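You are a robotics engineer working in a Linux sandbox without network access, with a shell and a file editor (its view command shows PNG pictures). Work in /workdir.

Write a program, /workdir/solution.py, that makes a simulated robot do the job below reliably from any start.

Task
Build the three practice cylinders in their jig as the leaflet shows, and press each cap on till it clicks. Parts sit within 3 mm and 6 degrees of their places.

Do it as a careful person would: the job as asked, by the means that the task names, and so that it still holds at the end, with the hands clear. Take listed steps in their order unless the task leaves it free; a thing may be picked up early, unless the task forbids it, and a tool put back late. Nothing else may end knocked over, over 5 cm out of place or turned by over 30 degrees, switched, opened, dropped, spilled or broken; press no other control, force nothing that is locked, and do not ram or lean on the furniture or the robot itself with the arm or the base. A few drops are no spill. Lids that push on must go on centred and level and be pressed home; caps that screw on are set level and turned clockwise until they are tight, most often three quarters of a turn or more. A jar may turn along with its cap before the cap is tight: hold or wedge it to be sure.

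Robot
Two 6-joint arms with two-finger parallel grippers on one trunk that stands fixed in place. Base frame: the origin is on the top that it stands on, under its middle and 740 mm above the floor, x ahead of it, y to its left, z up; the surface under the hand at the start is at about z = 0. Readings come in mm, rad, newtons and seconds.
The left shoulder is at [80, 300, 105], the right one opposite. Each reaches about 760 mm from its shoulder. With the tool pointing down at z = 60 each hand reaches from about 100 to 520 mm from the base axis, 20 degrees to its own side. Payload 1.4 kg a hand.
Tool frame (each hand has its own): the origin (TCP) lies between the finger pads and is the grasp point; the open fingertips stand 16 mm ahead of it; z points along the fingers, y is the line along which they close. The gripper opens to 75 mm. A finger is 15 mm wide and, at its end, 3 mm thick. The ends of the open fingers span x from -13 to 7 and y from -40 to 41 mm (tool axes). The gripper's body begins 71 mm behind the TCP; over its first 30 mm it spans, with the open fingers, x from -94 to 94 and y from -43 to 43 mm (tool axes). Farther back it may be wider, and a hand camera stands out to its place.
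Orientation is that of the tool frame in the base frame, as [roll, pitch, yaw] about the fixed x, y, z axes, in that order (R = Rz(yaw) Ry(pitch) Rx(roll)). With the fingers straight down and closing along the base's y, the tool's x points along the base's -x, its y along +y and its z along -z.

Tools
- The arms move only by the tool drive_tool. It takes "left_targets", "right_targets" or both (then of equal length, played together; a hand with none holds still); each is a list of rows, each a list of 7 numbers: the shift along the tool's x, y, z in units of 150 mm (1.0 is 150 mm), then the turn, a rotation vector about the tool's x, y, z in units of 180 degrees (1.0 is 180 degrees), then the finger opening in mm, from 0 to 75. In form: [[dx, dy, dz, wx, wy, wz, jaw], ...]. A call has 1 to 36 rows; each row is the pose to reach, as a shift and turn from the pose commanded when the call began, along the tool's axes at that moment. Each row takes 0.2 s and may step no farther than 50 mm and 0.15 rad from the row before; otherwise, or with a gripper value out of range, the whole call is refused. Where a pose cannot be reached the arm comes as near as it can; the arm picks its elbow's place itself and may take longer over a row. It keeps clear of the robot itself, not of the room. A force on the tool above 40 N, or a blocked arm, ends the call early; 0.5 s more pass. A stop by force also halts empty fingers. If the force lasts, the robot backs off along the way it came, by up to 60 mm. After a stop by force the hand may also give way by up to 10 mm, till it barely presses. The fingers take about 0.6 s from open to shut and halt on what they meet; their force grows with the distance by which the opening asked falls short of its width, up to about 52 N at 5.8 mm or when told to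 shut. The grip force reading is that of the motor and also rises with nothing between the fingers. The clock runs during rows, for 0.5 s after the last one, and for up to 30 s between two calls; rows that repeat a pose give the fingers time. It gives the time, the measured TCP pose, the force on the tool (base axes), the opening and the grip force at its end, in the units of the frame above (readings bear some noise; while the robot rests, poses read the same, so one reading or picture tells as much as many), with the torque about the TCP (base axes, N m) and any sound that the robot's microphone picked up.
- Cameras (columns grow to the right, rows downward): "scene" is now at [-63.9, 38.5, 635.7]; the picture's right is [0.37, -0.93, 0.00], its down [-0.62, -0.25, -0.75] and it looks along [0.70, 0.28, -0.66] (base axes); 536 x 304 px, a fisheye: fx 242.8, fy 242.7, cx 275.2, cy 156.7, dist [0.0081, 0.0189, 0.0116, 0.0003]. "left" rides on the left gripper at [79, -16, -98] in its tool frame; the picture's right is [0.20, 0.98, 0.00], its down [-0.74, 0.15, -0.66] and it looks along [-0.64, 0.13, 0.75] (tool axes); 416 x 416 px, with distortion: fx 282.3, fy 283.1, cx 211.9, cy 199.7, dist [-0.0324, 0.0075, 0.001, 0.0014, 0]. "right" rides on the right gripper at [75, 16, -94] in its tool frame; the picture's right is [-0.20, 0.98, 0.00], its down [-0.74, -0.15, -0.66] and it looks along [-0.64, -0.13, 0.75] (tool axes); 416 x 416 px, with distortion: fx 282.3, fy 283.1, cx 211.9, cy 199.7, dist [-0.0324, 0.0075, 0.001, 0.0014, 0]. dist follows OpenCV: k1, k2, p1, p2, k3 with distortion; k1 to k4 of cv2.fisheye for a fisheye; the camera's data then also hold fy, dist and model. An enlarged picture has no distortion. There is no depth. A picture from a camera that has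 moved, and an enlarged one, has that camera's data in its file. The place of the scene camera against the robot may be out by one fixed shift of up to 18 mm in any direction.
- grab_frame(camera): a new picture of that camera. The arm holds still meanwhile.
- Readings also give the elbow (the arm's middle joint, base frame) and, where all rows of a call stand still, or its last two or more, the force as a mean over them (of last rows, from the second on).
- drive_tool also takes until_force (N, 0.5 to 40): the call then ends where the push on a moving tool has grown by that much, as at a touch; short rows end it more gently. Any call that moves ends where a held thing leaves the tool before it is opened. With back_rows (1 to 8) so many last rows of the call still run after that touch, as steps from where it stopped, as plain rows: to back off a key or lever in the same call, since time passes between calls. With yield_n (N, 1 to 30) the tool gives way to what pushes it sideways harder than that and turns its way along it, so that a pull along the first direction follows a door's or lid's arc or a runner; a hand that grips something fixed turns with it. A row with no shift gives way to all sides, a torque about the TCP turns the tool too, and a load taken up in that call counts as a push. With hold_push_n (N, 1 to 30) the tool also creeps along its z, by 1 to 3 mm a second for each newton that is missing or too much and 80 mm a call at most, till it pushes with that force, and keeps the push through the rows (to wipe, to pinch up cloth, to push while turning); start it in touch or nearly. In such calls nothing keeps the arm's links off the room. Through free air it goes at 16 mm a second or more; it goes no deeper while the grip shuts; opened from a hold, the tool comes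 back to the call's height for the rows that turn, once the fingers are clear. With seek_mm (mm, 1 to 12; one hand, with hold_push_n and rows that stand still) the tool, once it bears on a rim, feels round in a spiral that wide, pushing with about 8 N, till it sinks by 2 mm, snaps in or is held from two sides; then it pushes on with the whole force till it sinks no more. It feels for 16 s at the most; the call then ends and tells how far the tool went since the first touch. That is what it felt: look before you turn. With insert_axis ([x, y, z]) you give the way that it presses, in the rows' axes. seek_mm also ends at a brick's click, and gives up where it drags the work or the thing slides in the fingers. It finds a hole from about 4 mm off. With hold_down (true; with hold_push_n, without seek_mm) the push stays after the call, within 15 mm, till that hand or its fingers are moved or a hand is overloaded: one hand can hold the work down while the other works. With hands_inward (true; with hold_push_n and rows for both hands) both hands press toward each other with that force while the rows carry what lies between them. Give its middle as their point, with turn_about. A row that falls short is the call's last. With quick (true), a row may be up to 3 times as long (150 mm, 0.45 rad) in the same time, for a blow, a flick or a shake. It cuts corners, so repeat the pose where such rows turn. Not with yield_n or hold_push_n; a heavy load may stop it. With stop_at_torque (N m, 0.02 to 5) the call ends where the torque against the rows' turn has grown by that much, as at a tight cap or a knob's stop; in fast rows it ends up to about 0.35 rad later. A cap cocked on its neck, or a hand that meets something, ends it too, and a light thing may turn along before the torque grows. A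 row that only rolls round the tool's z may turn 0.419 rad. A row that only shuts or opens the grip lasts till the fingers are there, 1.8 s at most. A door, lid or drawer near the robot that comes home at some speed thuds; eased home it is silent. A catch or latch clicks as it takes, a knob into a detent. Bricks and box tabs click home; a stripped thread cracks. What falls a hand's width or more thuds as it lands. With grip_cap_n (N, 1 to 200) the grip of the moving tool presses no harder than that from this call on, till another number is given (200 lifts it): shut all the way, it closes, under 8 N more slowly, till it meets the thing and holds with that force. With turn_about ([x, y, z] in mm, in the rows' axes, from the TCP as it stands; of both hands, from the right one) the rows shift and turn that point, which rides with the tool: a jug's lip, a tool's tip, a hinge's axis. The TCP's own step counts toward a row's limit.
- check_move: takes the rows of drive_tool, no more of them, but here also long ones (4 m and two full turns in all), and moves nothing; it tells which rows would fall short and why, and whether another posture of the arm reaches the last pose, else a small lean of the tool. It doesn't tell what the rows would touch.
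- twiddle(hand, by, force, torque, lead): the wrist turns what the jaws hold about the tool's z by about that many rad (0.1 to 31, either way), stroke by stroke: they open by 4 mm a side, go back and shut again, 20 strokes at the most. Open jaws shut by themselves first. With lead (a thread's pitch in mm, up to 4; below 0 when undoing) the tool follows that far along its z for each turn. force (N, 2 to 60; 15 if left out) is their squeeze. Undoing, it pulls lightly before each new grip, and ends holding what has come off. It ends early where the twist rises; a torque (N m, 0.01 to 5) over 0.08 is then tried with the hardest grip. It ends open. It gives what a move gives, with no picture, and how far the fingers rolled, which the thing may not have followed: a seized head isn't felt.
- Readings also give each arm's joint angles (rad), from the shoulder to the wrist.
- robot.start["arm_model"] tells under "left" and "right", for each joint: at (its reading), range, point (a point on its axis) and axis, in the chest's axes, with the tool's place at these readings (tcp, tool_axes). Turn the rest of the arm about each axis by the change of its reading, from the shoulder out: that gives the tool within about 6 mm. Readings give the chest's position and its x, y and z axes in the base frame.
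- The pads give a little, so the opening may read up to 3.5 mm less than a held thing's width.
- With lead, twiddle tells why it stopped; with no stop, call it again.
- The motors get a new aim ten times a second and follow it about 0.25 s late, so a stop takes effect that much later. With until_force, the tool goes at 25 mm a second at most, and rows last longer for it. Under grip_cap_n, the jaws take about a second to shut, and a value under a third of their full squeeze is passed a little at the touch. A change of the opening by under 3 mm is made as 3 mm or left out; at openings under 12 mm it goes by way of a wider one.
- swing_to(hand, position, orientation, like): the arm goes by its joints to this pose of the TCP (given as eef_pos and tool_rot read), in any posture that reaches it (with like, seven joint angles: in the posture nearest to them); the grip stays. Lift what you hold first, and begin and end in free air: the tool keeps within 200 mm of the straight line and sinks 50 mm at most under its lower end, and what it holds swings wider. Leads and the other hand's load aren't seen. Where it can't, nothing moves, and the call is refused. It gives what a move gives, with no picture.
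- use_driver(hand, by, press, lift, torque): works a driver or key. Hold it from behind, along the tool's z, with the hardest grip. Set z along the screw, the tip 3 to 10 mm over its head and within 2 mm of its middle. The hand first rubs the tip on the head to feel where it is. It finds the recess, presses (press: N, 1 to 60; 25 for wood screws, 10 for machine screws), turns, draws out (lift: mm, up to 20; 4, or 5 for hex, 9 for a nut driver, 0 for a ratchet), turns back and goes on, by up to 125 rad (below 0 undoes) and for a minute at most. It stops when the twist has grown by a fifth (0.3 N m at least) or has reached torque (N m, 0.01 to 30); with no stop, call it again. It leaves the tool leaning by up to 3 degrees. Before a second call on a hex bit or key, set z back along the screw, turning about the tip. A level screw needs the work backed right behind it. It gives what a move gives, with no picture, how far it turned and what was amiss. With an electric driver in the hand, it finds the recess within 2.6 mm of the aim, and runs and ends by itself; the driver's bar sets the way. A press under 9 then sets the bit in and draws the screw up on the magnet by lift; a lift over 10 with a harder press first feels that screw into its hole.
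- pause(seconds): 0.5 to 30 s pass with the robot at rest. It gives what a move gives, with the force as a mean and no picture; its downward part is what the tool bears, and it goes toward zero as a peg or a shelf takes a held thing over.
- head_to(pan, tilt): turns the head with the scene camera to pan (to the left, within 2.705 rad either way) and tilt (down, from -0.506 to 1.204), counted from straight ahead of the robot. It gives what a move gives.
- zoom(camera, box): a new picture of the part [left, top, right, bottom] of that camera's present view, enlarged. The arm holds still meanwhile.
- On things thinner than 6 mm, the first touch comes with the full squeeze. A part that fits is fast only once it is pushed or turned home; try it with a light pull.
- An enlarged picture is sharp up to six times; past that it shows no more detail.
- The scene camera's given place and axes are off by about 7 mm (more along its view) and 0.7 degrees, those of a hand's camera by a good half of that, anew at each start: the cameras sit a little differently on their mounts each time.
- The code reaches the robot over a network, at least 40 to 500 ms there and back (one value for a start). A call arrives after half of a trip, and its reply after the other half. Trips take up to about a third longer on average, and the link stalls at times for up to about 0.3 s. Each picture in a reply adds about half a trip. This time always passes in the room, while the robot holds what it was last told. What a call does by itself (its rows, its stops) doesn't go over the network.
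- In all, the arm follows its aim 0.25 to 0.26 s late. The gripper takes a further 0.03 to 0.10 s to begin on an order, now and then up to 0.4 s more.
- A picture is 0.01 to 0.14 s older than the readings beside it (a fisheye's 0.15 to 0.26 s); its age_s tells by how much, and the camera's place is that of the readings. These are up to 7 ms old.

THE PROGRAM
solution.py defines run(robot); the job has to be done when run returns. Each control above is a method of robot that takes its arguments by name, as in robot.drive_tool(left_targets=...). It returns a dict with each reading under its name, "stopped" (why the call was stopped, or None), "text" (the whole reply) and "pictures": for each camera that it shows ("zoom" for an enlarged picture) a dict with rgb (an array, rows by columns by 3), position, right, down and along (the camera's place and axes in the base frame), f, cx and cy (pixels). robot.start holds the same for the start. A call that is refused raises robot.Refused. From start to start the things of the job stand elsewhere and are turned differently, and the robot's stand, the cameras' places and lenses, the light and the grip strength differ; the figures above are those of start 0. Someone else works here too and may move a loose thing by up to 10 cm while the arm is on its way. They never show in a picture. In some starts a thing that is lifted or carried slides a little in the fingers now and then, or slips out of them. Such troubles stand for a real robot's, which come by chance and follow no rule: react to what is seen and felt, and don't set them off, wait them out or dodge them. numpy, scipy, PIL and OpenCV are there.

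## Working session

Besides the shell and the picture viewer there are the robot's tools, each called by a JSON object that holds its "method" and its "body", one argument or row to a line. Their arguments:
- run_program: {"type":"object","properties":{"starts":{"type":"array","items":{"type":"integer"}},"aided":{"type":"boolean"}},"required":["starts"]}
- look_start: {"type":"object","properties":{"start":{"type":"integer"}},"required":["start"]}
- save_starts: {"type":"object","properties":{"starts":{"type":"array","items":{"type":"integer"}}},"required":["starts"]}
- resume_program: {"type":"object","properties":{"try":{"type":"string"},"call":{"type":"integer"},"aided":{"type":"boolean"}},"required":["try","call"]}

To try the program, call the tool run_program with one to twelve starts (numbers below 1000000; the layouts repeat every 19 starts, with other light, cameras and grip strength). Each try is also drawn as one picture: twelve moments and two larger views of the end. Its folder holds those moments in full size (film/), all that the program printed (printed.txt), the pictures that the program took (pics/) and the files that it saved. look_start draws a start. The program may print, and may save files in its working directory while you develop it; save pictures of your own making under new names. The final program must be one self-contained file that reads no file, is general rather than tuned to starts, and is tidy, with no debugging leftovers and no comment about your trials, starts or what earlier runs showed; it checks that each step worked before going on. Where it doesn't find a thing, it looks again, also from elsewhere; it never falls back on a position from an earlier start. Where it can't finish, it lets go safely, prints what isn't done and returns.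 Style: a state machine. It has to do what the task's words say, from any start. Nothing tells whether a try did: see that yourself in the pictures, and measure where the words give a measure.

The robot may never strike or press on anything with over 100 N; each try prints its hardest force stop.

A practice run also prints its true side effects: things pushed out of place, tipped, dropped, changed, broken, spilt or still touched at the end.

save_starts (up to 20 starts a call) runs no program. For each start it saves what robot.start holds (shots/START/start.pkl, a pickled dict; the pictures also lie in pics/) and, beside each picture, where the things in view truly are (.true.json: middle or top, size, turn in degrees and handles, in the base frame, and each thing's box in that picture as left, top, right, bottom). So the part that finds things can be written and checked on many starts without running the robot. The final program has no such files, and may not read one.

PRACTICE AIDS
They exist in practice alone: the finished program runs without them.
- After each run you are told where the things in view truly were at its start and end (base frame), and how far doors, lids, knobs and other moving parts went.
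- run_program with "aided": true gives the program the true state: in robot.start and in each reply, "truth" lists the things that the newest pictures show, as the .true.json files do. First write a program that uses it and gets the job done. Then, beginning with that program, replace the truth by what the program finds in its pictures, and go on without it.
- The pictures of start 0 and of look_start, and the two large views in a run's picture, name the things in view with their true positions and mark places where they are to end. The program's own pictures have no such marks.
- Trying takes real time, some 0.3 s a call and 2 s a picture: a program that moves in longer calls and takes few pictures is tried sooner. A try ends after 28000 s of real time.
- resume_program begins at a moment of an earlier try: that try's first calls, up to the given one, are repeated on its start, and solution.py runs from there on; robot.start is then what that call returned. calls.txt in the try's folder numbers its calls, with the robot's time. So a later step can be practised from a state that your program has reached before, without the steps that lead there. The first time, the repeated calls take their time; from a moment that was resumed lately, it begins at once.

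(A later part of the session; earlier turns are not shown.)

```bash
cd /workdir && cat src/00_head.py src/10_shapes.py src/20_vision.py
```

```text
"""Builds the three practice cylinders in their jig.

The leaflet's order is kept: housings, pistons, springs, caps. The scene camera finds the jig and
the parts roughly. Every grasp and every insertion is then guided by the hand's own camera, which
fits the known outlines of the parts and of the jig to the edges in its pictures.
Lengths are in mm, angles in rad, poses are 4 x 4 matrices.
"""
import re
from collections import Counter
from dataclasses import dataclass
from functools import cache
from itertools import permutations, product

import cv2
import numpy as np
from scipy.spatial.transform import Rotation

UP = np.array([0.0, 0.0, 1.0])
DEG = np.pi / 180
inv = np.linalg.inv
norm = np.linalg.norm


# ---------------------------------------------------------------- geometry

def pose(rotation=np.eye(3), position=(0, 0, 0)):
    T = np.eye(4)
    T[:3, :3], T[:3, 3] = rotation, position
    return T


def shift(x=0.0, y=0.0, z=0.0):
    return pose(position=(x, y, z))


def turn(vector):
    return Rotation.from_rotvec(vector).as_matrix()


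def turn_of(rotation):
    return Rotation.from_matrix(rotation).as_rotvec()


def turn_onto(a, b):
    """The least rotation that takes the unit vector a to b."""
    axis = np.cross(a, b)
    return turn(axis / max(norm(axis), 1e-12) * np.arctan2(norm(axis), a @ b))


def carry(T, points):
    return np.asarray(points, float) @ T[:3, :3].T + T[:3, 3]


def wrap(angle):
    return (angle + np.pi) % (2 * np.pi) - np.pi


def tilt_of(T):
    return np.arccos(np.clip(T[2, 2], -1, 1))


def upright(T, place):
    """The pose T, stood up straight at place."""
    return pose(turn_onto(T[:3, 2], UP) @ T[:3, :3], place)


def tool_rotation(yaw, lean):
    """Fingers down, heading along yaw, and their tips swung ahead by lean."""
    return turn(yaw * UP) @ turn([0, -lean, 0]) @ np.diag([-1.0, 1.0, -1.0])


def heading(T):
    return np.arctan2(-T[0, 1], T[1, 1])


def line(a, b, spacing):
    """Points along a straight edge, each with the edge's direction."""
    a, b = np.array(a, float), np.array(b, float)
    count = max(1, round(norm(b - a) / spacing))
    along = (np.arange(count)[:, None] + 0.5) / count
    return np.hstack([a + along * (b - a), np.tile((b - a) / norm(b - a), (count, 1))])


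def ring(radius, z, spacing, y=0.0):
    """Points along a level circle, each with the circle's direction."""
    angle = np.linspace(0, 2 * np.pi, round(2 * np.pi * radius / spacing), endpoint=False)
    c, s, zero = np.cos(angle), np.sin(angle), 0 * angle
    return np.column_stack([radius * c, y + radius * s, z + zero, -s, c, zero])


def path(corners, spacing):
    return np.vstack([line(a, b, spacing) for a, b in zip(corners, corners[1:])])


def rectangle(x0, x1, y0, y1, z, spacing):
    return path([(x0, y0, z), (x1, y0, z), (x1, y1, z), (x0, y1, z), (x0, y0, z)], spacing)


# ---------------------------------------------------------------- what the things look like

@dataclass(frozen=True)
class Round:
    """A turned part. Its frame sits in the middle of its foot, with z up its axis."""
    name: str
    colour: str
    radius: float
    height: float
    rings: tuple        # plain edges: (radius, z)
    fine_rings: tuple   # edges that only show from close by
    walls: tuple        # outer walls: (radius, z0, z1)
    solids: tuple       # tubes that fill it: (inner radius, outer radius, z0, z1)
    grip_width: float
    grip_z: float       # the fingertips' height over its foot in a grasp

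    def edges(self, eye, fine=True):
        """The edges that show from the point eye, as rows of point and direction."""
        spacing = 1.2 if fine else 2.0
        rows = [ring(r, z, spacing) for r, z in self.rings + (self.fine_rings if fine else ())]
        for r, z0, z1 in self.walls:
            spread = np.arccos(min(1.0, r / max(norm(eye[:2]), 1e-6)))
            for angle in np.arctan2(eye[1], eye[0]) + np.array([-spread, spread]):
                x, y = r * np.cos(angle), r * np.sin(angle)
                rows.append(line((x, y, z0), (x, y, z1), spacing))
        rows = np.vstack(rows)
        return rows[~self.hides(rows[:, :3], eye, -0.12)]

    def hides(self, points, eye, margin):
        """Which of the points lie behind this part, grown by margin, as seen from eye."""
        ray = eye - points
        rise = np.where(abs(ray[:, 2]) < 1e-6, 1e-6, ray[:, 2])
        a = (ray[:, :2] ** 2).sum(1) + 1e-9
        b = (ray[:, :2] * points[:, :2]).sum(1)
        c = (points[:, :2] ** 2).sum(1)
        hidden = np.zeros(len(points), bool)
        for inner, outer, z0, z1 in self.solids:
            ends = (np.array([[z0 - margin], [z1 + margin]]) - points[:, 2]) / rise
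            t0, t1 = np.sort(np.clip(ends, 0, 1), axis=0)
            t = np.array([t0, t1, np.clip(-b / a, t0, t1)])
            square = a * t * t + 2 * b * t + c
            hidden |= ((t1 > t0) & (square[2] < (outer + margin) ** 2)
                       & (square.max(0) > max(inner - margin, 0) ** 2 * (inner > 0)))
        return hidden

    def gaps(self, points):
        """How far each of the points is from this part."""
        radius, z = norm(points[:, :2], axis=1), points[:, 2]
        return np.min([np.hypot(np.maximum(radius - outer, 0), z - np.clip(z, z0, z1))
                       for _, outer, z0, z1 in self.solids], axis=0)


def housing(colour, bore):
    return Round(
        f"{colour} housing", colour, 20, 26,
        rings=((19.95, 25.4), (19.95, 0.8), (17.55, 26), (bore, 20)),
        fine_rings=((19.4, 26), (16.75, 25.2), (16.75, 21), (bore + 1, 21), (bore, 3)),
        walls=((19.95, 0.8, 25.4),),
        solids=((bore, 19.95, 0.8, 20), (bore + 1, 19.95, 0.8, 21), (16.75, 19.95, 21, 25.2),
                (17.55, 19.4, 21, 26), (0, 19.2, 0, 3)),
        grip_width=40, grip_z=10)


def piston(size, colour, radius):
    return Round(
        f"{size} piston", colour, radius, 38,
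        rings=((radius, 5.5), (radius, 0.8), (4.95, 36.8)),
        fine_rings=((radius - 0.5, 6), (radius, 2), (radius, 3.8), (4.95, 6), (3.75, 38)),
        walls=((4.95, 6, 36.8),),
        solids=((0, radius, 0.8, 5.5), (0, radius - 0.5, 0, 6), (0, 4.95, 6, 36.8),
                (0, 3.75, 6, 38)),
        grip_width=10, grip_z=23)


BLACK_HOUSING, RED_HOUSING = housing("black", 10.45), housing("red", 12.95)
SILVER_HOUSING = housing("silver", 12.95)
HOUSINGS = (BLACK_HOUSING, RED_HOUSING, SILVER_HOUSING)
SMALL_PISTON, LARGE_PISTON = piston("small", "silver", 9.95), piston("large", "black", 12.45)
SPRING = Round(
    "spring", "brass", 8, 12,
    rings=((7.9, 11), (7.9, 1), (6.5, 11)), fine_rings=(), walls=((7.8, 1, 11),),
    solids=((6.5, 7.8, 1, 11),), grip_width=16, grip_z=3)
CAP = Round(
    "cap", "blue", 20.2, 13.5,
    rings=((20.15, 12.5), (20.15, 4.95), (5.55, 13.5)),
    fine_rings=((19.0, 13.5), (5.55, 1.1), (16.5, 1.0)), walls=((20.15, 4.95, 12.5),),
    solids=((5.55, 20.15, 4.95, 12.5), (5.55, 19.0, 4.95, 13.5), (5.55, 16.5, 1.0, 4.95)),
    grip_width=40, grip_z=7)


class Coil:
    """The spring's wire itself, for an exact fit from close by."""
    name = "coil"
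    RADIUS, WIRE = 7.2, 0.7
    TURNS, HEIGHTS = (0, 1, 4, 5), (0.7, 1.3, 10.7, 11.3)

    def __init__(self):
        self.turns = np.linspace(0, self.TURNS[-1], 300)
        angles = 2 * np.pi * self.turns
        self.outward = np.column_stack([np.cos(angles), np.sin(angles), 0 * angles])
        heights = np.interp(self.turns, self.TURNS, self.HEIGHTS)
        self.core = self.RADIUS * self.outward + heights[:, None] * UP

    def edges(self, eye, fine=True):
        """The wire's two flanks, where they stand against the background."""
        turns, outward, core = self.turns, self.outward, self.core
        along = np.gradient(core, axis=0)
        across = np.cross(along, core - eye)
        radial, axial = (across * outward).sum(1, keepdims=True), across[:, 2:]
        flank = self.WIRE * np.where(abs(radial) > abs(axial), outward, UP)
        points = np.vstack([core + flank, core - flank])
        rays = (points - eye) / norm(points - eye, axis=1, keepdims=True)
        miss = ((core - eye) ** 2).sum(1) - (rays @ (core - eye).T) ** 2
        elsewhere = abs(np.tile(turns, 2)[:, None] - turns) > 0.12
        clear = ~(elsewhere & (miss < 0.85 ** 2)).any(1)
        return np.hstack([points, np.vstack([along, along])])[clear]


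class Jig:
    """The plate with its three pockets. Its frame sits on the table under the middle pocket,
    with x from the labels to the pockets."""
    name = "jig"
    TOP, FLOOR = 12.0, 6.0
    NEAR, FAR, END = -47.0, 33.0, 105.0
    POCKET, POCKETS = 20.75, (70.0, 0.0, -70.0)
    LABEL_X = -35.1

    def edges(self, eye, fine=True):
        spacing = 2.5 if fine else 4.0
        near, far, end, top, x = self.NEAR, self.FAR, self.END, self.TOP, self.LABEL_X
        rows = [rectangle(near, far, -end, end, top, spacing)]
        if eye[0] < near - 10:
            rows.append(line((near, -end, 0), (near, end, 0), spacing))
        for y in self.POCKETS:
            rows.append(ring(self.POCKET, top, spacing, y))
            rows.append(rectangle(x - 7, x + 7, y - 16, y + 16, top + 0.2, spacing * 0.6))
            if fine and y >= 0:
                rows.append(rectangle(x - 5.5, x + 5.5, y - 14.5, y + 14.5, top + 0.2, spacing))
        return np.vstack(rows)

    def hides(self, points, eye, margin):
        """Which of the points lie behind the plate or in a pocket's shade, as seen from eye."""
        share = (self.TOP - points[:, 2:]) / np.maximum(eye[2] - points[:, 2:], 1e-6)
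        x, y, _ = (points + share * (eye - points)).T
        plate = (x > self.NEAR - margin) & (x < self.FAR + margin) & (abs(y) < self.END + margin)
        solid = np.all([np.hypot(x, y - at) > self.POCKET - margin for at in self.POCKETS], axis=0)
        return (share[:, 0] > 0) & plate & solid

    def gaps(self, points):
        """How far each of the points is from the plate and its screw tabs."""
        boxes = (((self.NEAR, -self.END, -20), (self.FAR, self.END, self.TOP)),
                 ((-16, -self.END - 14, -20), (2, self.END + 14, 6)))
        return np.min([norm(points - np.clip(points, *box), axis=1) for box in boxes], axis=0)


class Fingers:
    """The two fingers, in the tool's frame. Corners are given for the finger on the side of +y,
    counted from its pad."""
    TIP = ((6, 0, 16), (6, 2.7, 16), (-5.2, 0, 16), (-5.2, 2.7, 16))
    KNEE = ((7.6, 0, -13.5), (7.6, 6.9, -13.5), (-30.5, 0, -13.5), (-30.5, 6.9, -13.5))
    ROOT = ((14, 2, -71), (14, 27, -71), (-80, 2, -71), (-80, 27, -71))
    OUTLINE = ((-30.5, 0, -13.5), (-5.2, 0, 16), (6, 0, 16), (6, 2.7, 16), (7.6, 6.9, -13.5),
               (10.5, 13, -33.5))

    def __init__(self, opening):
        self.opening = opening

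    def both(self, corners):
        return [(np.array(corners, float) + (0, self.opening / 2, 0)) * (1, side, 1)
                for side in (1, -1)]

    def edges(self, eye, fine=True):
        return np.vstack([path(corners, 1.0) for corners in self.both(self.OUTLINE)])

    def hulls(self):
        """Convex pieces that cover the fingers and the gripper's body."""
        body = [(x, y, z) for x in (16, -94) for y in (-90, 90) for z in (-66, -85)]
        return self.both(self.TIP + self.KNEE) + self.both(self.KNEE + self.ROOT) + [np.array(body)]


JIG, COIL = Jig(), Coil()


# ---------------------------------------------------------------- fitting outlines to pictures

def camera_pose(picture):
    axes = np.column_stack([picture["right"], picture["down"], picture["along"]])
    return pose(Rotation.from_matrix(axes).as_matrix(), picture["position"])


class View:
    """An undistorted picture with its camera's pose; covered marks where the robot is in it."""
    BINS = 12

    def __init__(self, picture, camera):
        self.rgb = np.asarray(picture["rgb"])[..., :3].astype(np.float32)
        self.f, self.centre = picture["f"], np.array([picture["cx"], picture["cy"]])
        self.camera = camera
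        self.size = np.array(self.rgb.shape[1::-1])
        self.covered = np.zeros(self.rgb.shape[:2], np.uint8)
        self.forget()

    def forget(self):
        """Frees what has been worked out from the picture."""
        self.blurs, self.responses = {}, {}

    def cover(self, hulls, margin):
        for corners in hulls:
            corners = corners[self.depth(corners) > 5]
            if len(corners) > 2:
                hull = cv2.convexHull(np.clip(self.project(corners), -2e4, 2e4).astype(np.int32))
                cv2.fillConvexPoly(self.covered, hull, 1)
                cv2.polylines(self.covered, [hull], True, 1, 2 * margin + 1)

    def depth(self, points):
        return (points - self.camera[:3, 3]) @ self.camera[:3, 2]

    def project(self, points):
        local = (points - self.camera[:3, 3]) @ self.camera[:3, :3]
        return local[..., :2] / np.maximum(local[..., 2:], 1e-3) * self.f + self.centre

    def on_plane(self, pixels, z):
        """Where the rays through these pixels meet the level z."""
        flat = (np.asarray(pixels, float) - self.centre) / self.f
        rays = np.concatenate([flat, np.ones_like(flat[..., :1])], -1) @ self.camera[:3, :3].T
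        eye = self.camera[:3, 3]
        return eye + rays * (z - eye[2]) / np.minimum(rays[..., 2:], -1e-3)

    def pixel_size(self, point):
        return max(self.depth(point), 1.0) / self.f

    def cells(self, pixels):
        """Row and column of each pixel, and whether it is in the picture and not covered."""
        whole = np.rint(np.clip(pixels, 0, self.size - 1)).astype(int)
        at = whole[..., 1], whole[..., 0]
        inside = ((pixels > 2) & (pixels < self.size - 3)).all(-1)
        return at, inside & (self.covered[at] == 0)

    def blurred(self, sigma):
        sigma = round(sigma * 2.5) / 2.5
        if sigma not in self.blurs:
            self.blurs[sigma] = cv2.GaussianBlur(self.rgb, (0, 0), sigma)
        return self.blurs[sigma]

    def slopes(self, sigma):
        """The colours' slopes along the columns and rows, and their size in plain areas."""
        image = self.blurred(sigma)
        dx, dy = (cv2.Sobel(image, -1, *order) / 8 for order in ((1, 0), (0, 1)))
        return dx, dy, max(float(np.median(np.sqrt((dx * dx + dy * dy).sum(2)))), 0.25)

    def grain(self):
        if "grain" not in self.responses:
            self.responses["grain"] = self.slopes(0.8)[2]
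        return self.responses["grain"]

    def white(self):
        """The colour of the table."""
        sample = self.rgb[::8, ::8][self.covered[::8, ::8] == 0]
        return np.median(sample[sample.min(1) >= np.median(sample.min(1))], axis=0)

    def yellow(self):
        """Where the picture is yellow, as brass and the tape on the table are."""
        red, green, blue = np.moveaxis(self.blurred(0.8) / self.white(), 2, 0)
        return (blue < 0.62 * red) & (green > 0.58 * red) & (red > 0.08)

    def response(self, slack):
        """For each direction of an edge's normal: how plainly such an edge lies within slack
        pixels, from 0 to 255."""
        if slack not in self.responses:
            dx, dy, plain = self.slopes(1.0 + 0.2 * slack)
            angles = np.arange(self.BINS) * np.pi / self.BINS
            across = [norm(dx * np.float32(np.cos(a)) + dy * np.float32(np.sin(a)), axis=2)
                      for a in angles]
            disc = cv2.getStructuringElement(cv2.MORPH_ELLIPSE, (2 * slack + 1,) * 2)
            maps = []
            for k in range(self.BINS):
                clear = np.maximum(across[k] - 1.5 * across[k - self.BINS // 2] - 0.5 * plain, 0)
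                spread = cv2.dilate(255 * clear / (clear + 3 * plain), disc)
                maps.append(cv2.GaussianBlur(spread, (0, 0), 0.3 + 0.5 * slack).astype(np.uint8))
            self.responses[slack] = np.array(maps)
        return self.responses[slack]

    def outline(self, shape, T, fine, others=()):
        """The points of the shape's edges that show here, and their normals in the picture."""
        eye = self.camera[:3, 3]
        rows = shape.edges(carry(inv(T), eye), fine)
        points, directions = carry(T, rows[:, :3]), rows[:, 3:] @ T[:3, :3].T
        keep = np.ones(len(points), bool)
        for other, place in others:
            back = inv(place)
            keep &= ~other.hides(carry(back, points), carry(back, eye), 0.6)
        points, directions = points[keep], directions[keep]
        along = self.project(points + 0.1 * directions) - self.project(points)
        along /= np.maximum(norm(along, axis=1, keepdims=True), 1e-9)
        return points, np.column_stack([-along[:, 1], along[:, 0]])

    def bins(self, normals):
        angles = np.arctan2(normals[:, 1], normals[:, 0])
        return np.rint(angles * self.BINS / np.pi).astype(int) % self.BINS

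    def nearest_edges(self, pixels, normals, reach):
        """How far along each normal the likeliest edge lies, and its weight (0 for none)."""
        image = self.blurred(max(0.8, reach / 6))
        steps = np.arange(-np.ceil(reach) - 1, np.ceil(reach) + 1.1, 0.5)
        across = pixels[:, None] + steps[:, None] * normals[:, None]
        sideways = (normals[:, ::-1] * (1.5, -1.5))[:, None]
        profile = sum(cv2.remap(image, (across + k * sideways).astype(np.float32), None,
                                cv2.INTER_CUBIC, borderMode=cv2.BORDER_REPLICATE)
                      for k in (-1, 0, 1)) / 3
        slope = norm(profile[:, 2:] - profile[:, :-2], axis=2)
        before, here, after, steps = slope[:, :-2], slope[:, 1:-1], slope[:, 2:], steps[2:-2]
        floor = 1.6 * self.grain()
        peaks = (here >= after) & (here > before) & (here > floor)
        merit = peaks * np.sqrt(here) * np.exp(-1.4 * (steps / reach) ** 2)
        best = np.arange(len(pixels)), merit.argmax(1)
        a, b, c = before[best], here[best], after[best]
        offset = steps[best[1]] + 0.25 * (a - c) / np.minimum(a - 2 * b + c, -1e-6)
        return offset, peaks[best] * b / (b + 2 * floor)


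@dataclass
class Fit:
    """A pose from pictures. support: the share of the plain edges in view that are there;
    seen: how many points of them were in view."""
    T: np.ndarray
    support: float = 0.0
    seen: int = 0


def match_score(view, shape, T, offsets, slack, others=()):
    """How well the shape's outline lies on edges when it is moved by each of the offsets."""
    points, normals = view.outline(shape, T, False, others)
    at, shown = view.cells(view.project(points + offsets[:, None]))
    total = (view.response(slack)[(view.bins(normals), *at)] * shown).sum(1) / 255
    count = shown.sum(1)
    return total / (0.8 * count + 0.2 * len(points) + 1)


def search(view, shape, T, radius, heights=(0.0,), yaws=(0.0,), others=(), step=1.5, count=1):
    """The poses near T at which the outline matches best, each with its score."""
    grid = np.mgrid[-radius:radius + 1e-6:step, -radius:radius + 1e-6:step].reshape(2, -1).T
    grid = np.column_stack([grid, np.zeros(len(grid))])[norm(grid, axis=1) <= radius + step]
    sight = T[:3, 3] - view.camera[:3, 3]
    offsets = np.vstack([grid + sight * z / min(sight[2], -1.0) for z in heights])
    slack = int(np.clip(round(0.6 * step / view.pixel_size(T[:3, 3])), 1, 6))
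    turned = [T @ pose(turn(yaw * UP)) for yaw in yaws]
    scores = np.array([match_score(view, shape, S, offsets, slack, others) for S in turned])
    found = []
    for _ in range(count):
        i, k = np.unravel_index(scores.argmax(), scores.shape)
        found.append((scores[i, k], shift(*offsets[k]) @ turned[i]))
        scores[:, np.tile(norm(grid - grid[k % len(grid)], axis=1) < 3 * step, len(heights))] = 0
    return found


def fit(views, shape, T, reaches, slide, swing, others=()):
    """Pulls the outline onto the edges, looking each of the reaches far for them in turn.
    slide and swing tell how far the pose may plausibly be from T, per axis."""
    start, firmness = T, np.diag(1 / np.r_[np.ones(3) * slide, np.ones(3) * swing] ** 2)
    for reach in reaches:
        rows, misses, weights, scales = [], [], [], []
        for view in views:
            points, normals = view.outline(shape, T, reach < 1.1, others)
            shown = view.cells(view.project(points))[1]
            if shown.sum() < 5:
                continue
            points, normals = points[shown], normals[shown]
            pixels, size = view.project(points), view.pixel_size(points.mean(0))
            offset, weight = view.nearest_edges(pixels, normals, max(reach / size, 1.8))
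            radial = ((pixels - view.centre) * normals).sum(1) / view.f
            push = np.column_stack([normals, -radial]) @ view.camera[:3, :3].T
            push *= (view.f / view.depth(points))[:, None]
            rows.append(np.hstack([push, np.cross(points - T[:3, 3], push)]))
            misses.append(offset)
            weights.append(weight)
            scales.append(np.full(len(offset), max(0.35 * reach / size, 0.5)))
        if not rows:
            return Fit(T)
        J, miss, weight, scale = map(np.concatenate, (rows, misses, weights, scales))
        drift = np.r_[T[:3, 3] - start[:3, 3], turn_of(T[:3, :3] @ start[:3, :3].T)]
        step = np.zeros(6)
        for _ in range(4):
            w = weight / (1 + ((miss - J @ step) / scale) ** 2) / (3 * scale) ** 2
            normal = J.T @ (J * w[:, None]) + firmness
            step = np.linalg.solve(normal, J.T @ (w * miss) - firmness @ drift)
        T = pose(turn(step[3:]) @ T[:3, :3], T[:3, 3] + step[:3])
    gaps = np.concatenate([edge_gaps(view, shape, T, False, others) for view in views])
    return Fit(T, (gaps < 1).sum() / max(len(gaps), 1), len(gaps))


def closeness(view, shape, T, others):
    """How exactly all of the shape's edges, the fine ones too, are met; from 0 to 1."""
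    gaps = edge_gaps(view, shape, T, True, others)
    return np.exp(-4 * gaps ** 2).sum() / max(len(gaps), 1)


def edge_gaps(view, shape, T, fine, others):
    """For each point of the outline in view: how far off the next edge is; 1 is near."""
    points, normals = view.outline(shape, T, fine, others)
    shown = view.cells(view.project(points))[1]
    if not shown.any():
        return np.zeros(0)
    near = max(0.35 / view.pixel_size(points[shown].mean(0)), 0.9)
    offset, weight = view.nearest_edges(view.project(points[shown]), normals[shown], 2.5 * near)
    return np.where(weight > 0.4, abs(offset) / near, np.inf)
```

```bash
cd /workdir && cat src/25_find.py src/30_arm.py
```

```text
# ---------------------------------------------------------------- finding things on the bench

BENCH = np.array([(60.0, -520.0), (650.0, 480.0)])


@dataclass(eq=False)
class Part:
    """A loose part, and how sure the sighting of it is."""
    shape: Round
    T: np.ndarray
    merit: float = 1.0

    @property
    def place(self):
        return self.T[:3, 3] * (1, 1, 0)


def off_bench(point):
    return norm(point[:2] - np.clip(point[:2], *BENCH))


def colour_of(view, shape, T):
    """The name of the colour that the view shows where the shape stands."""
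    points = np.vstack([ring((inner + outer) / 2, z0 + share * (z1 - z0), 1.5)[:, :3]
                        for inner, outer, z0, z1 in shape.solids for share in (0.25, 0.75)])
    at, shown = view.cells(view.project(carry(T, points)))
    if shown.sum() < 10:
        return None
    red, green, blue = np.median(view.rgb[at][shown], axis=0) / view.white()
    if red > 1.9 * green:
        return "red"
    if blue > 1.8 * red:
        return "blue"
    if blue < 0.72 * red and green > 0.7 * red:
        return "brass"
    if 0.85 * red < blue < 1.35 * red:
        return "black" if green < 0.46 else "silver"
    return None


def scan(view, shape):
    """Places on the table where the upright shape may stand."""
    patch, pad, (width, height) = 2 * int(0.05 * view.f), 130, view.size
    shown = np.pad(view.covered == 0, pad)
    maps = np.pad(view.response(2), ((0, 0), (pad, pad), (pad, pad))) * shown
    scores = np.zeros((height // 2, width // 2), np.float32)
    for row in range(0, height - 1, patch):
        for column in range(0, width - 1, patch):
            block = scores[row // 2:(row + patch) // 2, column // 2:(column + patch) // 2]
            middle = np.array([column, row]) + block.shape[::-1]
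            foot = view.on_plane(middle, 0)
            if off_bench(foot) > 60 or view.pixel_size(foot) > 1.2:
                continue
            points, normals = view.outline(shape, shift(*foot), False)
            offsets = np.clip(np.rint(view.project(points) - middle).astype(int), -pad, pad)
            total, count = np.zeros_like(block), np.zeros_like(block)
            for (left, top), k in zip(offsets + (column + pad, row + pad), view.bins(normals)):
                window = np.s_[top:top + 2 * block.shape[0]:2, left:left + 2 * block.shape[1]:2]
                total += maps[k][window]
                count += shown[window]
            block[:] = total / 255 / (0.7 * count + 0.3 * len(points))
    rows, columns = np.nonzero((scores > 0.42) & (scores == cv2.dilate(scores, np.ones((7, 7)))))
    places = view.on_plane(2 * np.column_stack([columns, rows]), 0)
    return [place for place in places if not off_bench(place)]


def stands_free(view, shape, place, fixed):
    """Whether a sighting is of a thing on the table, rather than of the jig or what is in it."""
    (_, jig), eye, middle = fixed[0], view.camera[:3, 3], [place + shape.height / 2 * UP]
    return JIG.gaps(carry(inv(jig), [place]))[0] > 0 and not any(
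        other.hides(carry(inv(T), middle), carry(inv(T), eye), 4)[0] for other, T in fixed[1:])


def sightings(view, fixed):
    """All that looks like an upright part on the table in one view."""
    for outline in (RED_HOUSING, CAP, SMALL_PISTON, LARGE_PISTON, SPRING):
        kinds = {shape.colour: shape for shape in (HOUSINGS if outline in HOUSINGS else [outline])}
        for place in scan(view, outline):
            shape = kinds.get(colour_of(view, outline, shift(*place)))
            if shape is None or not stands_free(view, shape, place, fixed):
                continue
            score, guess = search(view, shape, shift(*place), 4, step=1)[0]
            seen = fit([view], shape, guess, (1.6, 1.4, 1.2), 4, DEG)
            share = seen.seen / len(view.outline(shape, seen.T, False)[0])
            if seen.support > 0.55 and share > 0.5:
                yield Part(shape, seen.T, score * seen.support * share)
    view.forget()


def find_parts(views, fixed):
    """The upright parts on the table, the surest first."""
    parts = []
    for part in sorted((part for view in views for part in sightings(view, fixed)),
                       key=lambda part: -part.merit):
        if all(norm(part.place - other.place) > 0.8 * (part.shape.radius + other.shape.radius)
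               for other in parts):
            parts.append(part)
    return parts


def find_again(view, part, fixed):
    """Where a hand's view shows a part that was seen before, or None."""
    shape = part.shape
    guesses = search(view, shape, shift(*part.place), 27, (-3, 3), count=4)
    fits = [fit([view], shape, guess, (2.5, 2, 1.5, 1.2), 4, 3 * DEG)
            for score, guess in guesses if score > max(0.33, 0.8 * guesses[0][0])]
    fits = [seen for seen in fits
            if seen.support > 0.42 and colour_of(view, shape, seen.T) == shape.colour
            and stands_free(view, shape, seen.T[:3, 3], fixed)]
    best = max(fits, default=None,
               key=lambda seen: seen.support - 0.01 * norm(seen.T[:2, 3] - part.place[:2]))
    return best and best.T


def find_jig(views):
    """The jig, wherever it is in these views of the bench."""
    guesses = [guess for view, y in product(views, np.arange(-240, 241, 120))
               if view.cells(view.project(np.array([330.0, y, 0])))[1]
               for guess in search(view, JIG, shift(330, y), 120, step=8,
                                   yaws=np.arange(-15, 16, 5) * DEG)]
    guesses.sort(key=lambda guess: -guess[0])
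    swing = np.array([0.3, 0.3, 5]) * DEG
    return max((fit(views, JIG, T, (10, 8, 6, 4, 3, 2, 1.5, 1.2), 20, swing)
                for _, T in guesses[:4]), key=lambda found: found.support)


class Clutter:
    """Whatever a view shows on the table besides tape and the known things. One view does not
    tell how high it stands, so it counts for less the higher a point passes it."""

    def __init__(self, view, things):
        dx, dy, plain = view.slopes(1.2)
        sharp = norm(np.hypot(dx, dy), axis=2) > max(6 * plain, 0.04 * norm(view.white()))
        ignored = cv2.dilate(view.yellow().astype(np.uint8) | view.covered, np.ones((9, 9)))
        pixels = np.argwhere(sharp & (ignored == 0))
        for (shape, T), z in product(things, range(0, 45, 6)):
            pixels = pixels[shape.gaps(carry(inv(T), view.on_plane(pixels[:, ::-1], z))) > 4.5]
        free = np.ones_like(view.covered)
        free[tuple(pixels.T)] = 0
        self.view, self.room = view, np.minimum(cv2.distanceTransform(free, cv2.DIST_L2, 3), 99)

    def gaps(self, points):
        at, _ = self.view.cells(self.view.project(points))
        return 1.5 + self.room[at] * abs(self.view.depth(points)) / self.view.f + points[:, 2] / 8


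def locate_spring(view, T, radius, swing, others):
    """The same for a spring, whose turns look alike: its wire has to cover all that is brass."""
    scale = min(view.pixel_size(T[:3, 3]) / 0.3, 1.0)
    gains = cv2.resize(np.where(view.yellow(), 1.0, view.covered - 1.0).astype(np.float32), None,
                       fx=scale, fy=scale, interpolation=cv2.INTER_AREA)
    gains = np.pad(gains, 100)
    eye = view.camera[:3, 3]

    def match(S, reach):
        """The most brass that the wire covers within reach of S, and the pose where it does."""
        core, size = carry(S, COIL.core), view.pixel_size(S[:3, 3]) / scale
        for other, place in others:
            core = core[~other.hides(carry(inv(place), core), carry(inv(place), eye), 0)]
        pixels = np.rint((view.project(core) + 0.5) * scale + 99.5).astype(int)
        border, reach = round(COIL.WIRE / size - 0.25), round(reach / size)
        if not len(core):
            return 0, S
        low, high = pixels.min(0) - border, pixels.max(0) + border + 1
        if (low < reach).any() or (high + reach > gains.shape[::-1]).any():
            return 0, S
        wire = np.zeros((high - low)[::-1], np.float32)
        wire[tuple((pixels - low).T[::-1])] = 1
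        wire = cv2.dilate(wire, cv2.getStructuringElement(cv2.MORPH_ELLIPSE, (2 * border + 1,) * 2))
        window = gains[low[1] - reach:high[1] + reach, low[0] - reach:high[0] + reach]
        _, best, _, at = cv2.minMaxLoc(cv2.matchTemplate(window, wire, cv2.TM_CCORR))
        return best, shift(*view.camera[:3, :2] @ (np.array(at) - reach) * size) @ S

    middle = carry(T, 6 * UP)
    sight = (middle - eye) / norm(middle - eye)
    across = np.cross(sight, T[:3, 2]) / norm(np.cross(sight, T[:3, 2]))
    starts = [match(pose(turn(tilt * swing * across) @ T[:3, :3] @ turn(phase * UP),
                         middle + depth * radius * sight) @ shift(z=-6), radius)
              for depth, tilt, phase in product((-0.7, -0.35, 0, 0.35, 0.7), range(-2, 3),
                                                np.arange(0, 360, 45) * DEG)]
    starts.sort(key=lambda start: -start[0])
    fits = [fit([view], COIL, S, (0.5, 0.4, 0.3, 0.3), 4, np.array([swing, swing, 20 * DEG]),
                others) for _, S in starts[:10]]
    return max(fits, key=lambda found: match(found.T, 0.3)[0]
               * (1 + closeness(view, COIL, found.T, others)))


def locate(view, shape, T, radius, swing, others=()):
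    """The exact pose of a part that a close view shows within radius of T."""
    if shape is SPRING:
        return locate_spring(view, T, radius, swing, others)
    guesses = [search(view, shape, T, radius, [share * radius], others=others, step=0.75)[0][1]
               for share in (-0.7, -0.35, 0, 0.35, 0.7)]
    fits = [fit([view], shape, guess, (1.5, 1.2, 1, 0.7, 0.5, 0.4), 5, swing, others)
            for guess in guesses + [T]]
    return max(fits, key=lambda found: closeness(view, shape, found.T, others)
               - 0.15 * norm((found.T - T)[:3, 3]) / radius)


def is_at(view, shape, T, others):
    """Whether a close view shows the part at T. Of a spring in its bore, only brass shows."""
    if shape is SPRING:
        top = np.vstack([ring(COIL.RADIUS, z, 1.0)[:, :3] for z in (9, 11)])
        at, shown = view.cells(view.project(carry(T, top)))
        spread = 1 + 2 * int(1 / view.pixel_size(T[:3, 3]))
        brass = cv2.dilate(view.yellow().astype(np.uint8), np.ones((spread, spread)))
        return (brass[at] * shown).mean() > 0.2
    seen = locate(view, shape, T, 2, 3 * DEG, others)
    return seen.support > 0.7 and norm((seen.T - T)[:3, 3]) < 5 and tilt_of(seen.T) < 5 * DEG


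# ---------------------------------------------------------------- the arms

TRAVEL_Z = 85.0     # at this height of the TCP the fingers pass over everything on the bench


class Trouble(Exception):
    """A step did not work out."""


class Linkage:
    """An arm's geometry, for telling where it can reach and where its links then are."""

    def __init__(self, model, chest):
        at, limits = np.array(model["at"]), np.array(model["range"])
        base, shoulder, _, elbow, wrist, side_joint, roll_joint = np.array(model["point"]) + chest
        roll_axis = np.array(model["axis"][6])
        knuckle = roll_joint + roll_axis * ((side_joint - roll_joint) @ roll_axis)
        self.axis = base * (1, 1, 0)
        self.shoulder = np.array([norm((shoulder - base)[:2]), shoulder[2]])
        self.upper, self.fore = norm(elbow - shoulder), norm(wrist - elbow)
        self.link = norm(knuckle - wrist)
        self.knuckle = np.array(model["tool_axes"]) @ (knuckle - model["tcp"] - chest)
        slopes = [np.arctan2(norm(v[:2]), v[2]) for v in (elbow - shoulder, wrist - elbow)]
        self.zero = np.array([slopes[0] - at[1], slopes[1] - slopes[0] - at[3],
                              at[1] + at[3] - slopes[1], -limits[5].mean(), 0.0])
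        self.limits = limits[[1, 3, 4, 5, 6]]

    def bearing(self, point):
        return np.arctan2(*(point - self.axis)[1::-1])

    def posture(self, T):
        """The least angle left to a joint's end (below 0 out of reach), and the places of
        shoulder, elbow, wrist and knuckle."""
        knuckle = carry(T, self.knuckle)
        plane = turn(self.bearing(knuckle) * UP)
        R = plane.T @ T[:3, :3]
        pitch = np.arctan2(R[0, 2], R[2, 2]) % (2 * np.pi)
        swing, roll = np.arcsin(np.clip(R[1, 2], -1, 1)), np.arctan2(R[1, 0], R[1, 1])
        end = np.array([norm((knuckle - self.axis)[:2]), knuckle[2]])
        wrist = end - self.link * np.array([np.sin(pitch), np.cos(pitch)])
        span = wrist - self.shoulder
        cosine = (span @ span - self.upper ** 2 - self.fore ** 2) / (2 * self.upper * self.fore)
        bend = np.arccos(np.clip(cosine, -1, 1))
        slope = np.arctan2(*span) - np.arctan2(self.fore * np.sin(bend),
                                               self.upper + self.fore * np.cos(bend))
        joints = np.array([slope, bend, pitch - slope - bend, swing, roll]) - self.zero
        room = min((joints - self.limits[:, 0]).min(), (self.limits[:, 1] - joints).min(),
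                   0.92 - cosine)
        elbow = self.shoulder + self.upper * np.array([np.sin(slope), np.cos(slope)])
        flat = np.array([self.shoulder, elbow, wrist, end])
        return room, self.axis + np.insert(flat, 1, 0, axis=1) @ plane.T


class Arm:
    """One arm with its camera. T is the best guess of the tool's true pose: the readings, put
    right by the error that the camera last measured against a thing on the bench."""

    def __init__(self, robot, side):
        self.robot, self.side = robot, side
        start = robot.start
        self.linkage = Linkage(start["arm_model"][side], np.array(start["chest position"]))
        self.lens = start["pictures"][side]
        self.jaw, self.parked, self.clicked = 75.0, False, False
        self.tilt, self.offset = np.eye(3), np.zeros(3)
        self.take(start)
        self.mount = inv(self.reading) @ camera_pose(self.lens)

    def take(self, reply):
        rotation = Rotation.from_euler("xyz", reply[f"{self.side}_tool_rot"]).as_matrix()
        self.reading = pose(rotation, reply[f"{self.side}_eef_pos"])
        self.force = np.array(reply[f"{self.side}_wrist_force"])
        self.width = reply[f"{self.side}_grip_width"]
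        self.reply = reply
        self.clicked |= bool(re.search(r"heard.*(snap|click)", reply["text"]))

    def plane(self, T):
        return turn(self.linkage.bearing(carry(T, self.linkage.knuckle)) * UP)

    @property
    def T(self):
        plane = self.plane(self.reading)
        return pose(plane @ self.tilt @ plane.T @ self.reading[:3, :3],
                    self.reading[:3, 3] - self.offset)

    def as_read(self, T):
        """What the readings will be with the tool truly at T."""
        plane = self.plane(T)
        return pose(plane @ self.tilt.T @ plane.T @ T[:3, :3], T[:3, 3] + self.offset)

    def register(self, seen, known, trust=1.0):
        """Learns the readings' error from a thing that is seen at one pose and is at another."""
        relative, plane = inv(self.T) @ seen, self.plane(self.reading)
        correction = turn(trust * turn_of(known[:3, :3] @ seen[:3, :3].T))
        self.tilt = plane.T @ correction @ plane @ self.tilt
        self.offset += (self.T @ relative)[:3, 3] - known[:3, 3]

    def rows(self, poses):
        back = inv(self.reading)
        steps = [back @ self.as_read(T) for T in poses]
        return {f"{self.side}_targets": [
            [*map(float, S[:3, 3] / 150), *map(float, turn_of(S[:3, :3]) / np.pi), self.jaw]
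            for S in steps]}

    def drive(self, poses, jaw=None, **guards):
        """Moves through the poses, one row each; tells whether it got to the last one."""
        self.jaw = self.jaw if jaw is None else float(np.clip(jaw, 0, 75))
        self.parked = False
        self.take(self.robot.drive_tool(**self.rows(poses), **guards))
        return not self.reply["stopped"]

    def route(self, start, goal, stride):
        """Poses from start to goal, on an arc round the arm's base, eased at both ends."""
        def polar(T):
            bearing = self.linkage.bearing(T[:3, 3])
            rest = turn(-heading(T) * UP) @ T[:3, :3]
            radius = norm((T[:3, 3] - self.linkage.axis)[:2])
            return np.array([radius, bearing, T[2, 3], wrap(heading(T) - bearing)]), rest

        (a, rest), (b, goal_rest) = polar(start), polar(goal)
        d, swing = b - a, turn_of(goal_rest @ rest.T)
        length = norm([d[0], d[1] * max(a[0], b[0]), d[2]])
        angle = abs(d[1] + d[3]) + norm(swing)
        count = int(np.ceil(max(length / stride, angle / 0.11, 1e-3)))
        shares = np.arange(1, count + 1) / count
        poses = []
        for share in 0.5 * shares + 0.25 * (1 - np.cos(np.pi * shares)):
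            radius, bearing, z, yaw = a + share * d
            poses.append(pose(turn((bearing + yaw) * UP) @ turn(share * swing) @ rest,
                              self.linkage.axis + (radius * np.cos(bearing),
                                                   radius * np.sin(bearing), z)))
        return poses

    def move(self, *goals, jaw=None, stride=35.0):
        """Moves through free air to each of the goals in turn."""
        poses = [self.T]
        for goal in goals:
            poses += self.route(poses[-1], goal, stride)
        for first in range(1, len(poses), 30):
            lead = self.route(self.T, poses[first], stride)[:-1] if first > 1 else []
            if not self.drive(lead + poses[first:first + 30], jaw):
                raise Trouble(f"the {self.side} arm stopped: {self.reply['stopped']}")
        if norm(self.T[:3, 3] - goals[-1][:3, 3]) > 20:
            raise Trouble(f"the {self.side} arm fell short")

    def first_blocked(self, *goals):
        """The number of the first of these goals that the robot would stop short of, or None."""
        legs = [self.route(start, goal, 35.0)[::-5][::-1]
                for start, goal in zip((self.T,) + goals, goals)]
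        text = self.robot.check_move(**self.rows(sum(legs, [])[:36]))["text"]
        short = re.search(r"short: rows? (\d+)", text)
        return short and int(np.searchsorted(np.cumsum([len(leg) for leg in legs]), int(short[1])))

    def lower(self, goal, stride, force):
        """Goes straight to goal, unless it meets a push of that force; tells whether it did."""
        start = self.T
        way, swing = goal[:3, 3] - start[:3, 3], turn_of(goal[:3, :3] @ start[:3, :3].T)
        count = int(np.clip(np.ceil(norm(way) / stride), 1 + norm(swing) / 0.1, 35))
        return self.drive([pose(turn(share * swing) @ start[:3, :3], start[:3, 3] + share * way)
                           for share in np.arange(1, count + 1) / count], until_force=force)

    def raised(self, z):
        """The present pose, lifted so that the TCP is at least at this height."""
        return shift(z=max(z - self.T[2, 3], 0)) @ self.T

    def grip(self, opening):
        self.drive([self.T], opening)

    def park(self):
        """Goes up and aside, out of the way of the other arm and of the scene camera."""
        if not self.parked:
            side = np.sign(self.linkage.axis[1])
            rest = pose(tool_rotation(side * 15 * DEG, 50 * DEG), (280, side * 360, 330))
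            self.move(self.raised(TRAVEL_Z), rest)
            self.parked = True

    def look(self, points=None):
        """A picture from the hand's camera: enlarged to hold these points, or the whole view."""
        height, width = self.lens["rgb"].shape[:2]
        box = [0, 0, width, height]
        if points is not None:
            local = carry(inv(self.T @ self.mount), points)
            pixels = local[:, :2] / np.maximum(local[:, 2:], 20) * self.lens["f"]
            pixels += self.lens["cx"], self.lens["cy"]
            low, high = pixels.min(0), pixels.max(0)
            half = np.clip((high - low).max() / 2, 36, min(height, width) / 2)
            middle = np.clip((low + high) / 2, half, np.array([width, height]) - half)
            box = np.r_[middle - half, middle + half]
        reply = self.robot.zoom(camera=self.side, box=[int(round(v)) for v in box])
        view = View(reply["pictures"]["zoom"], self.T @ self.mount)
        margin = int(1.2 / view.pixel_size(self.T[:3, 3]) + 2)
        view.cover([carry(self.T, hull) for hull in Fingers(self.width).hulls()], margin)
        return view

    def calibrate(self):
        """Finds where the camera truly sits on the gripper, from the open fingers' outline."""
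        fingers, upright = Fingers(self.width), pose(np.diag([1.0, -1.0, -1.0]))
        view = self.look(carry(self.T, [(x, y, z) for y in (-62, 62)
                                        for x, z in ((20, 25), (-15, -30))]))
        view.camera = upright @ self.mount
        view.covered[:] = 0
        _, guess = search(view, fingers, upright, 21, heights=np.arange(-15, 16, 3))[0]
        found = fit([view], fingers, guess, (2, 1.5, 1, 0.7, 0.5, 0.5), 10,
                    np.array([0.4, 0.01, 0.6]) * DEG)
        if found.support < 0.55:
            return False
        self.mount = inv(found.T) @ upright @ self.mount
        return True
```

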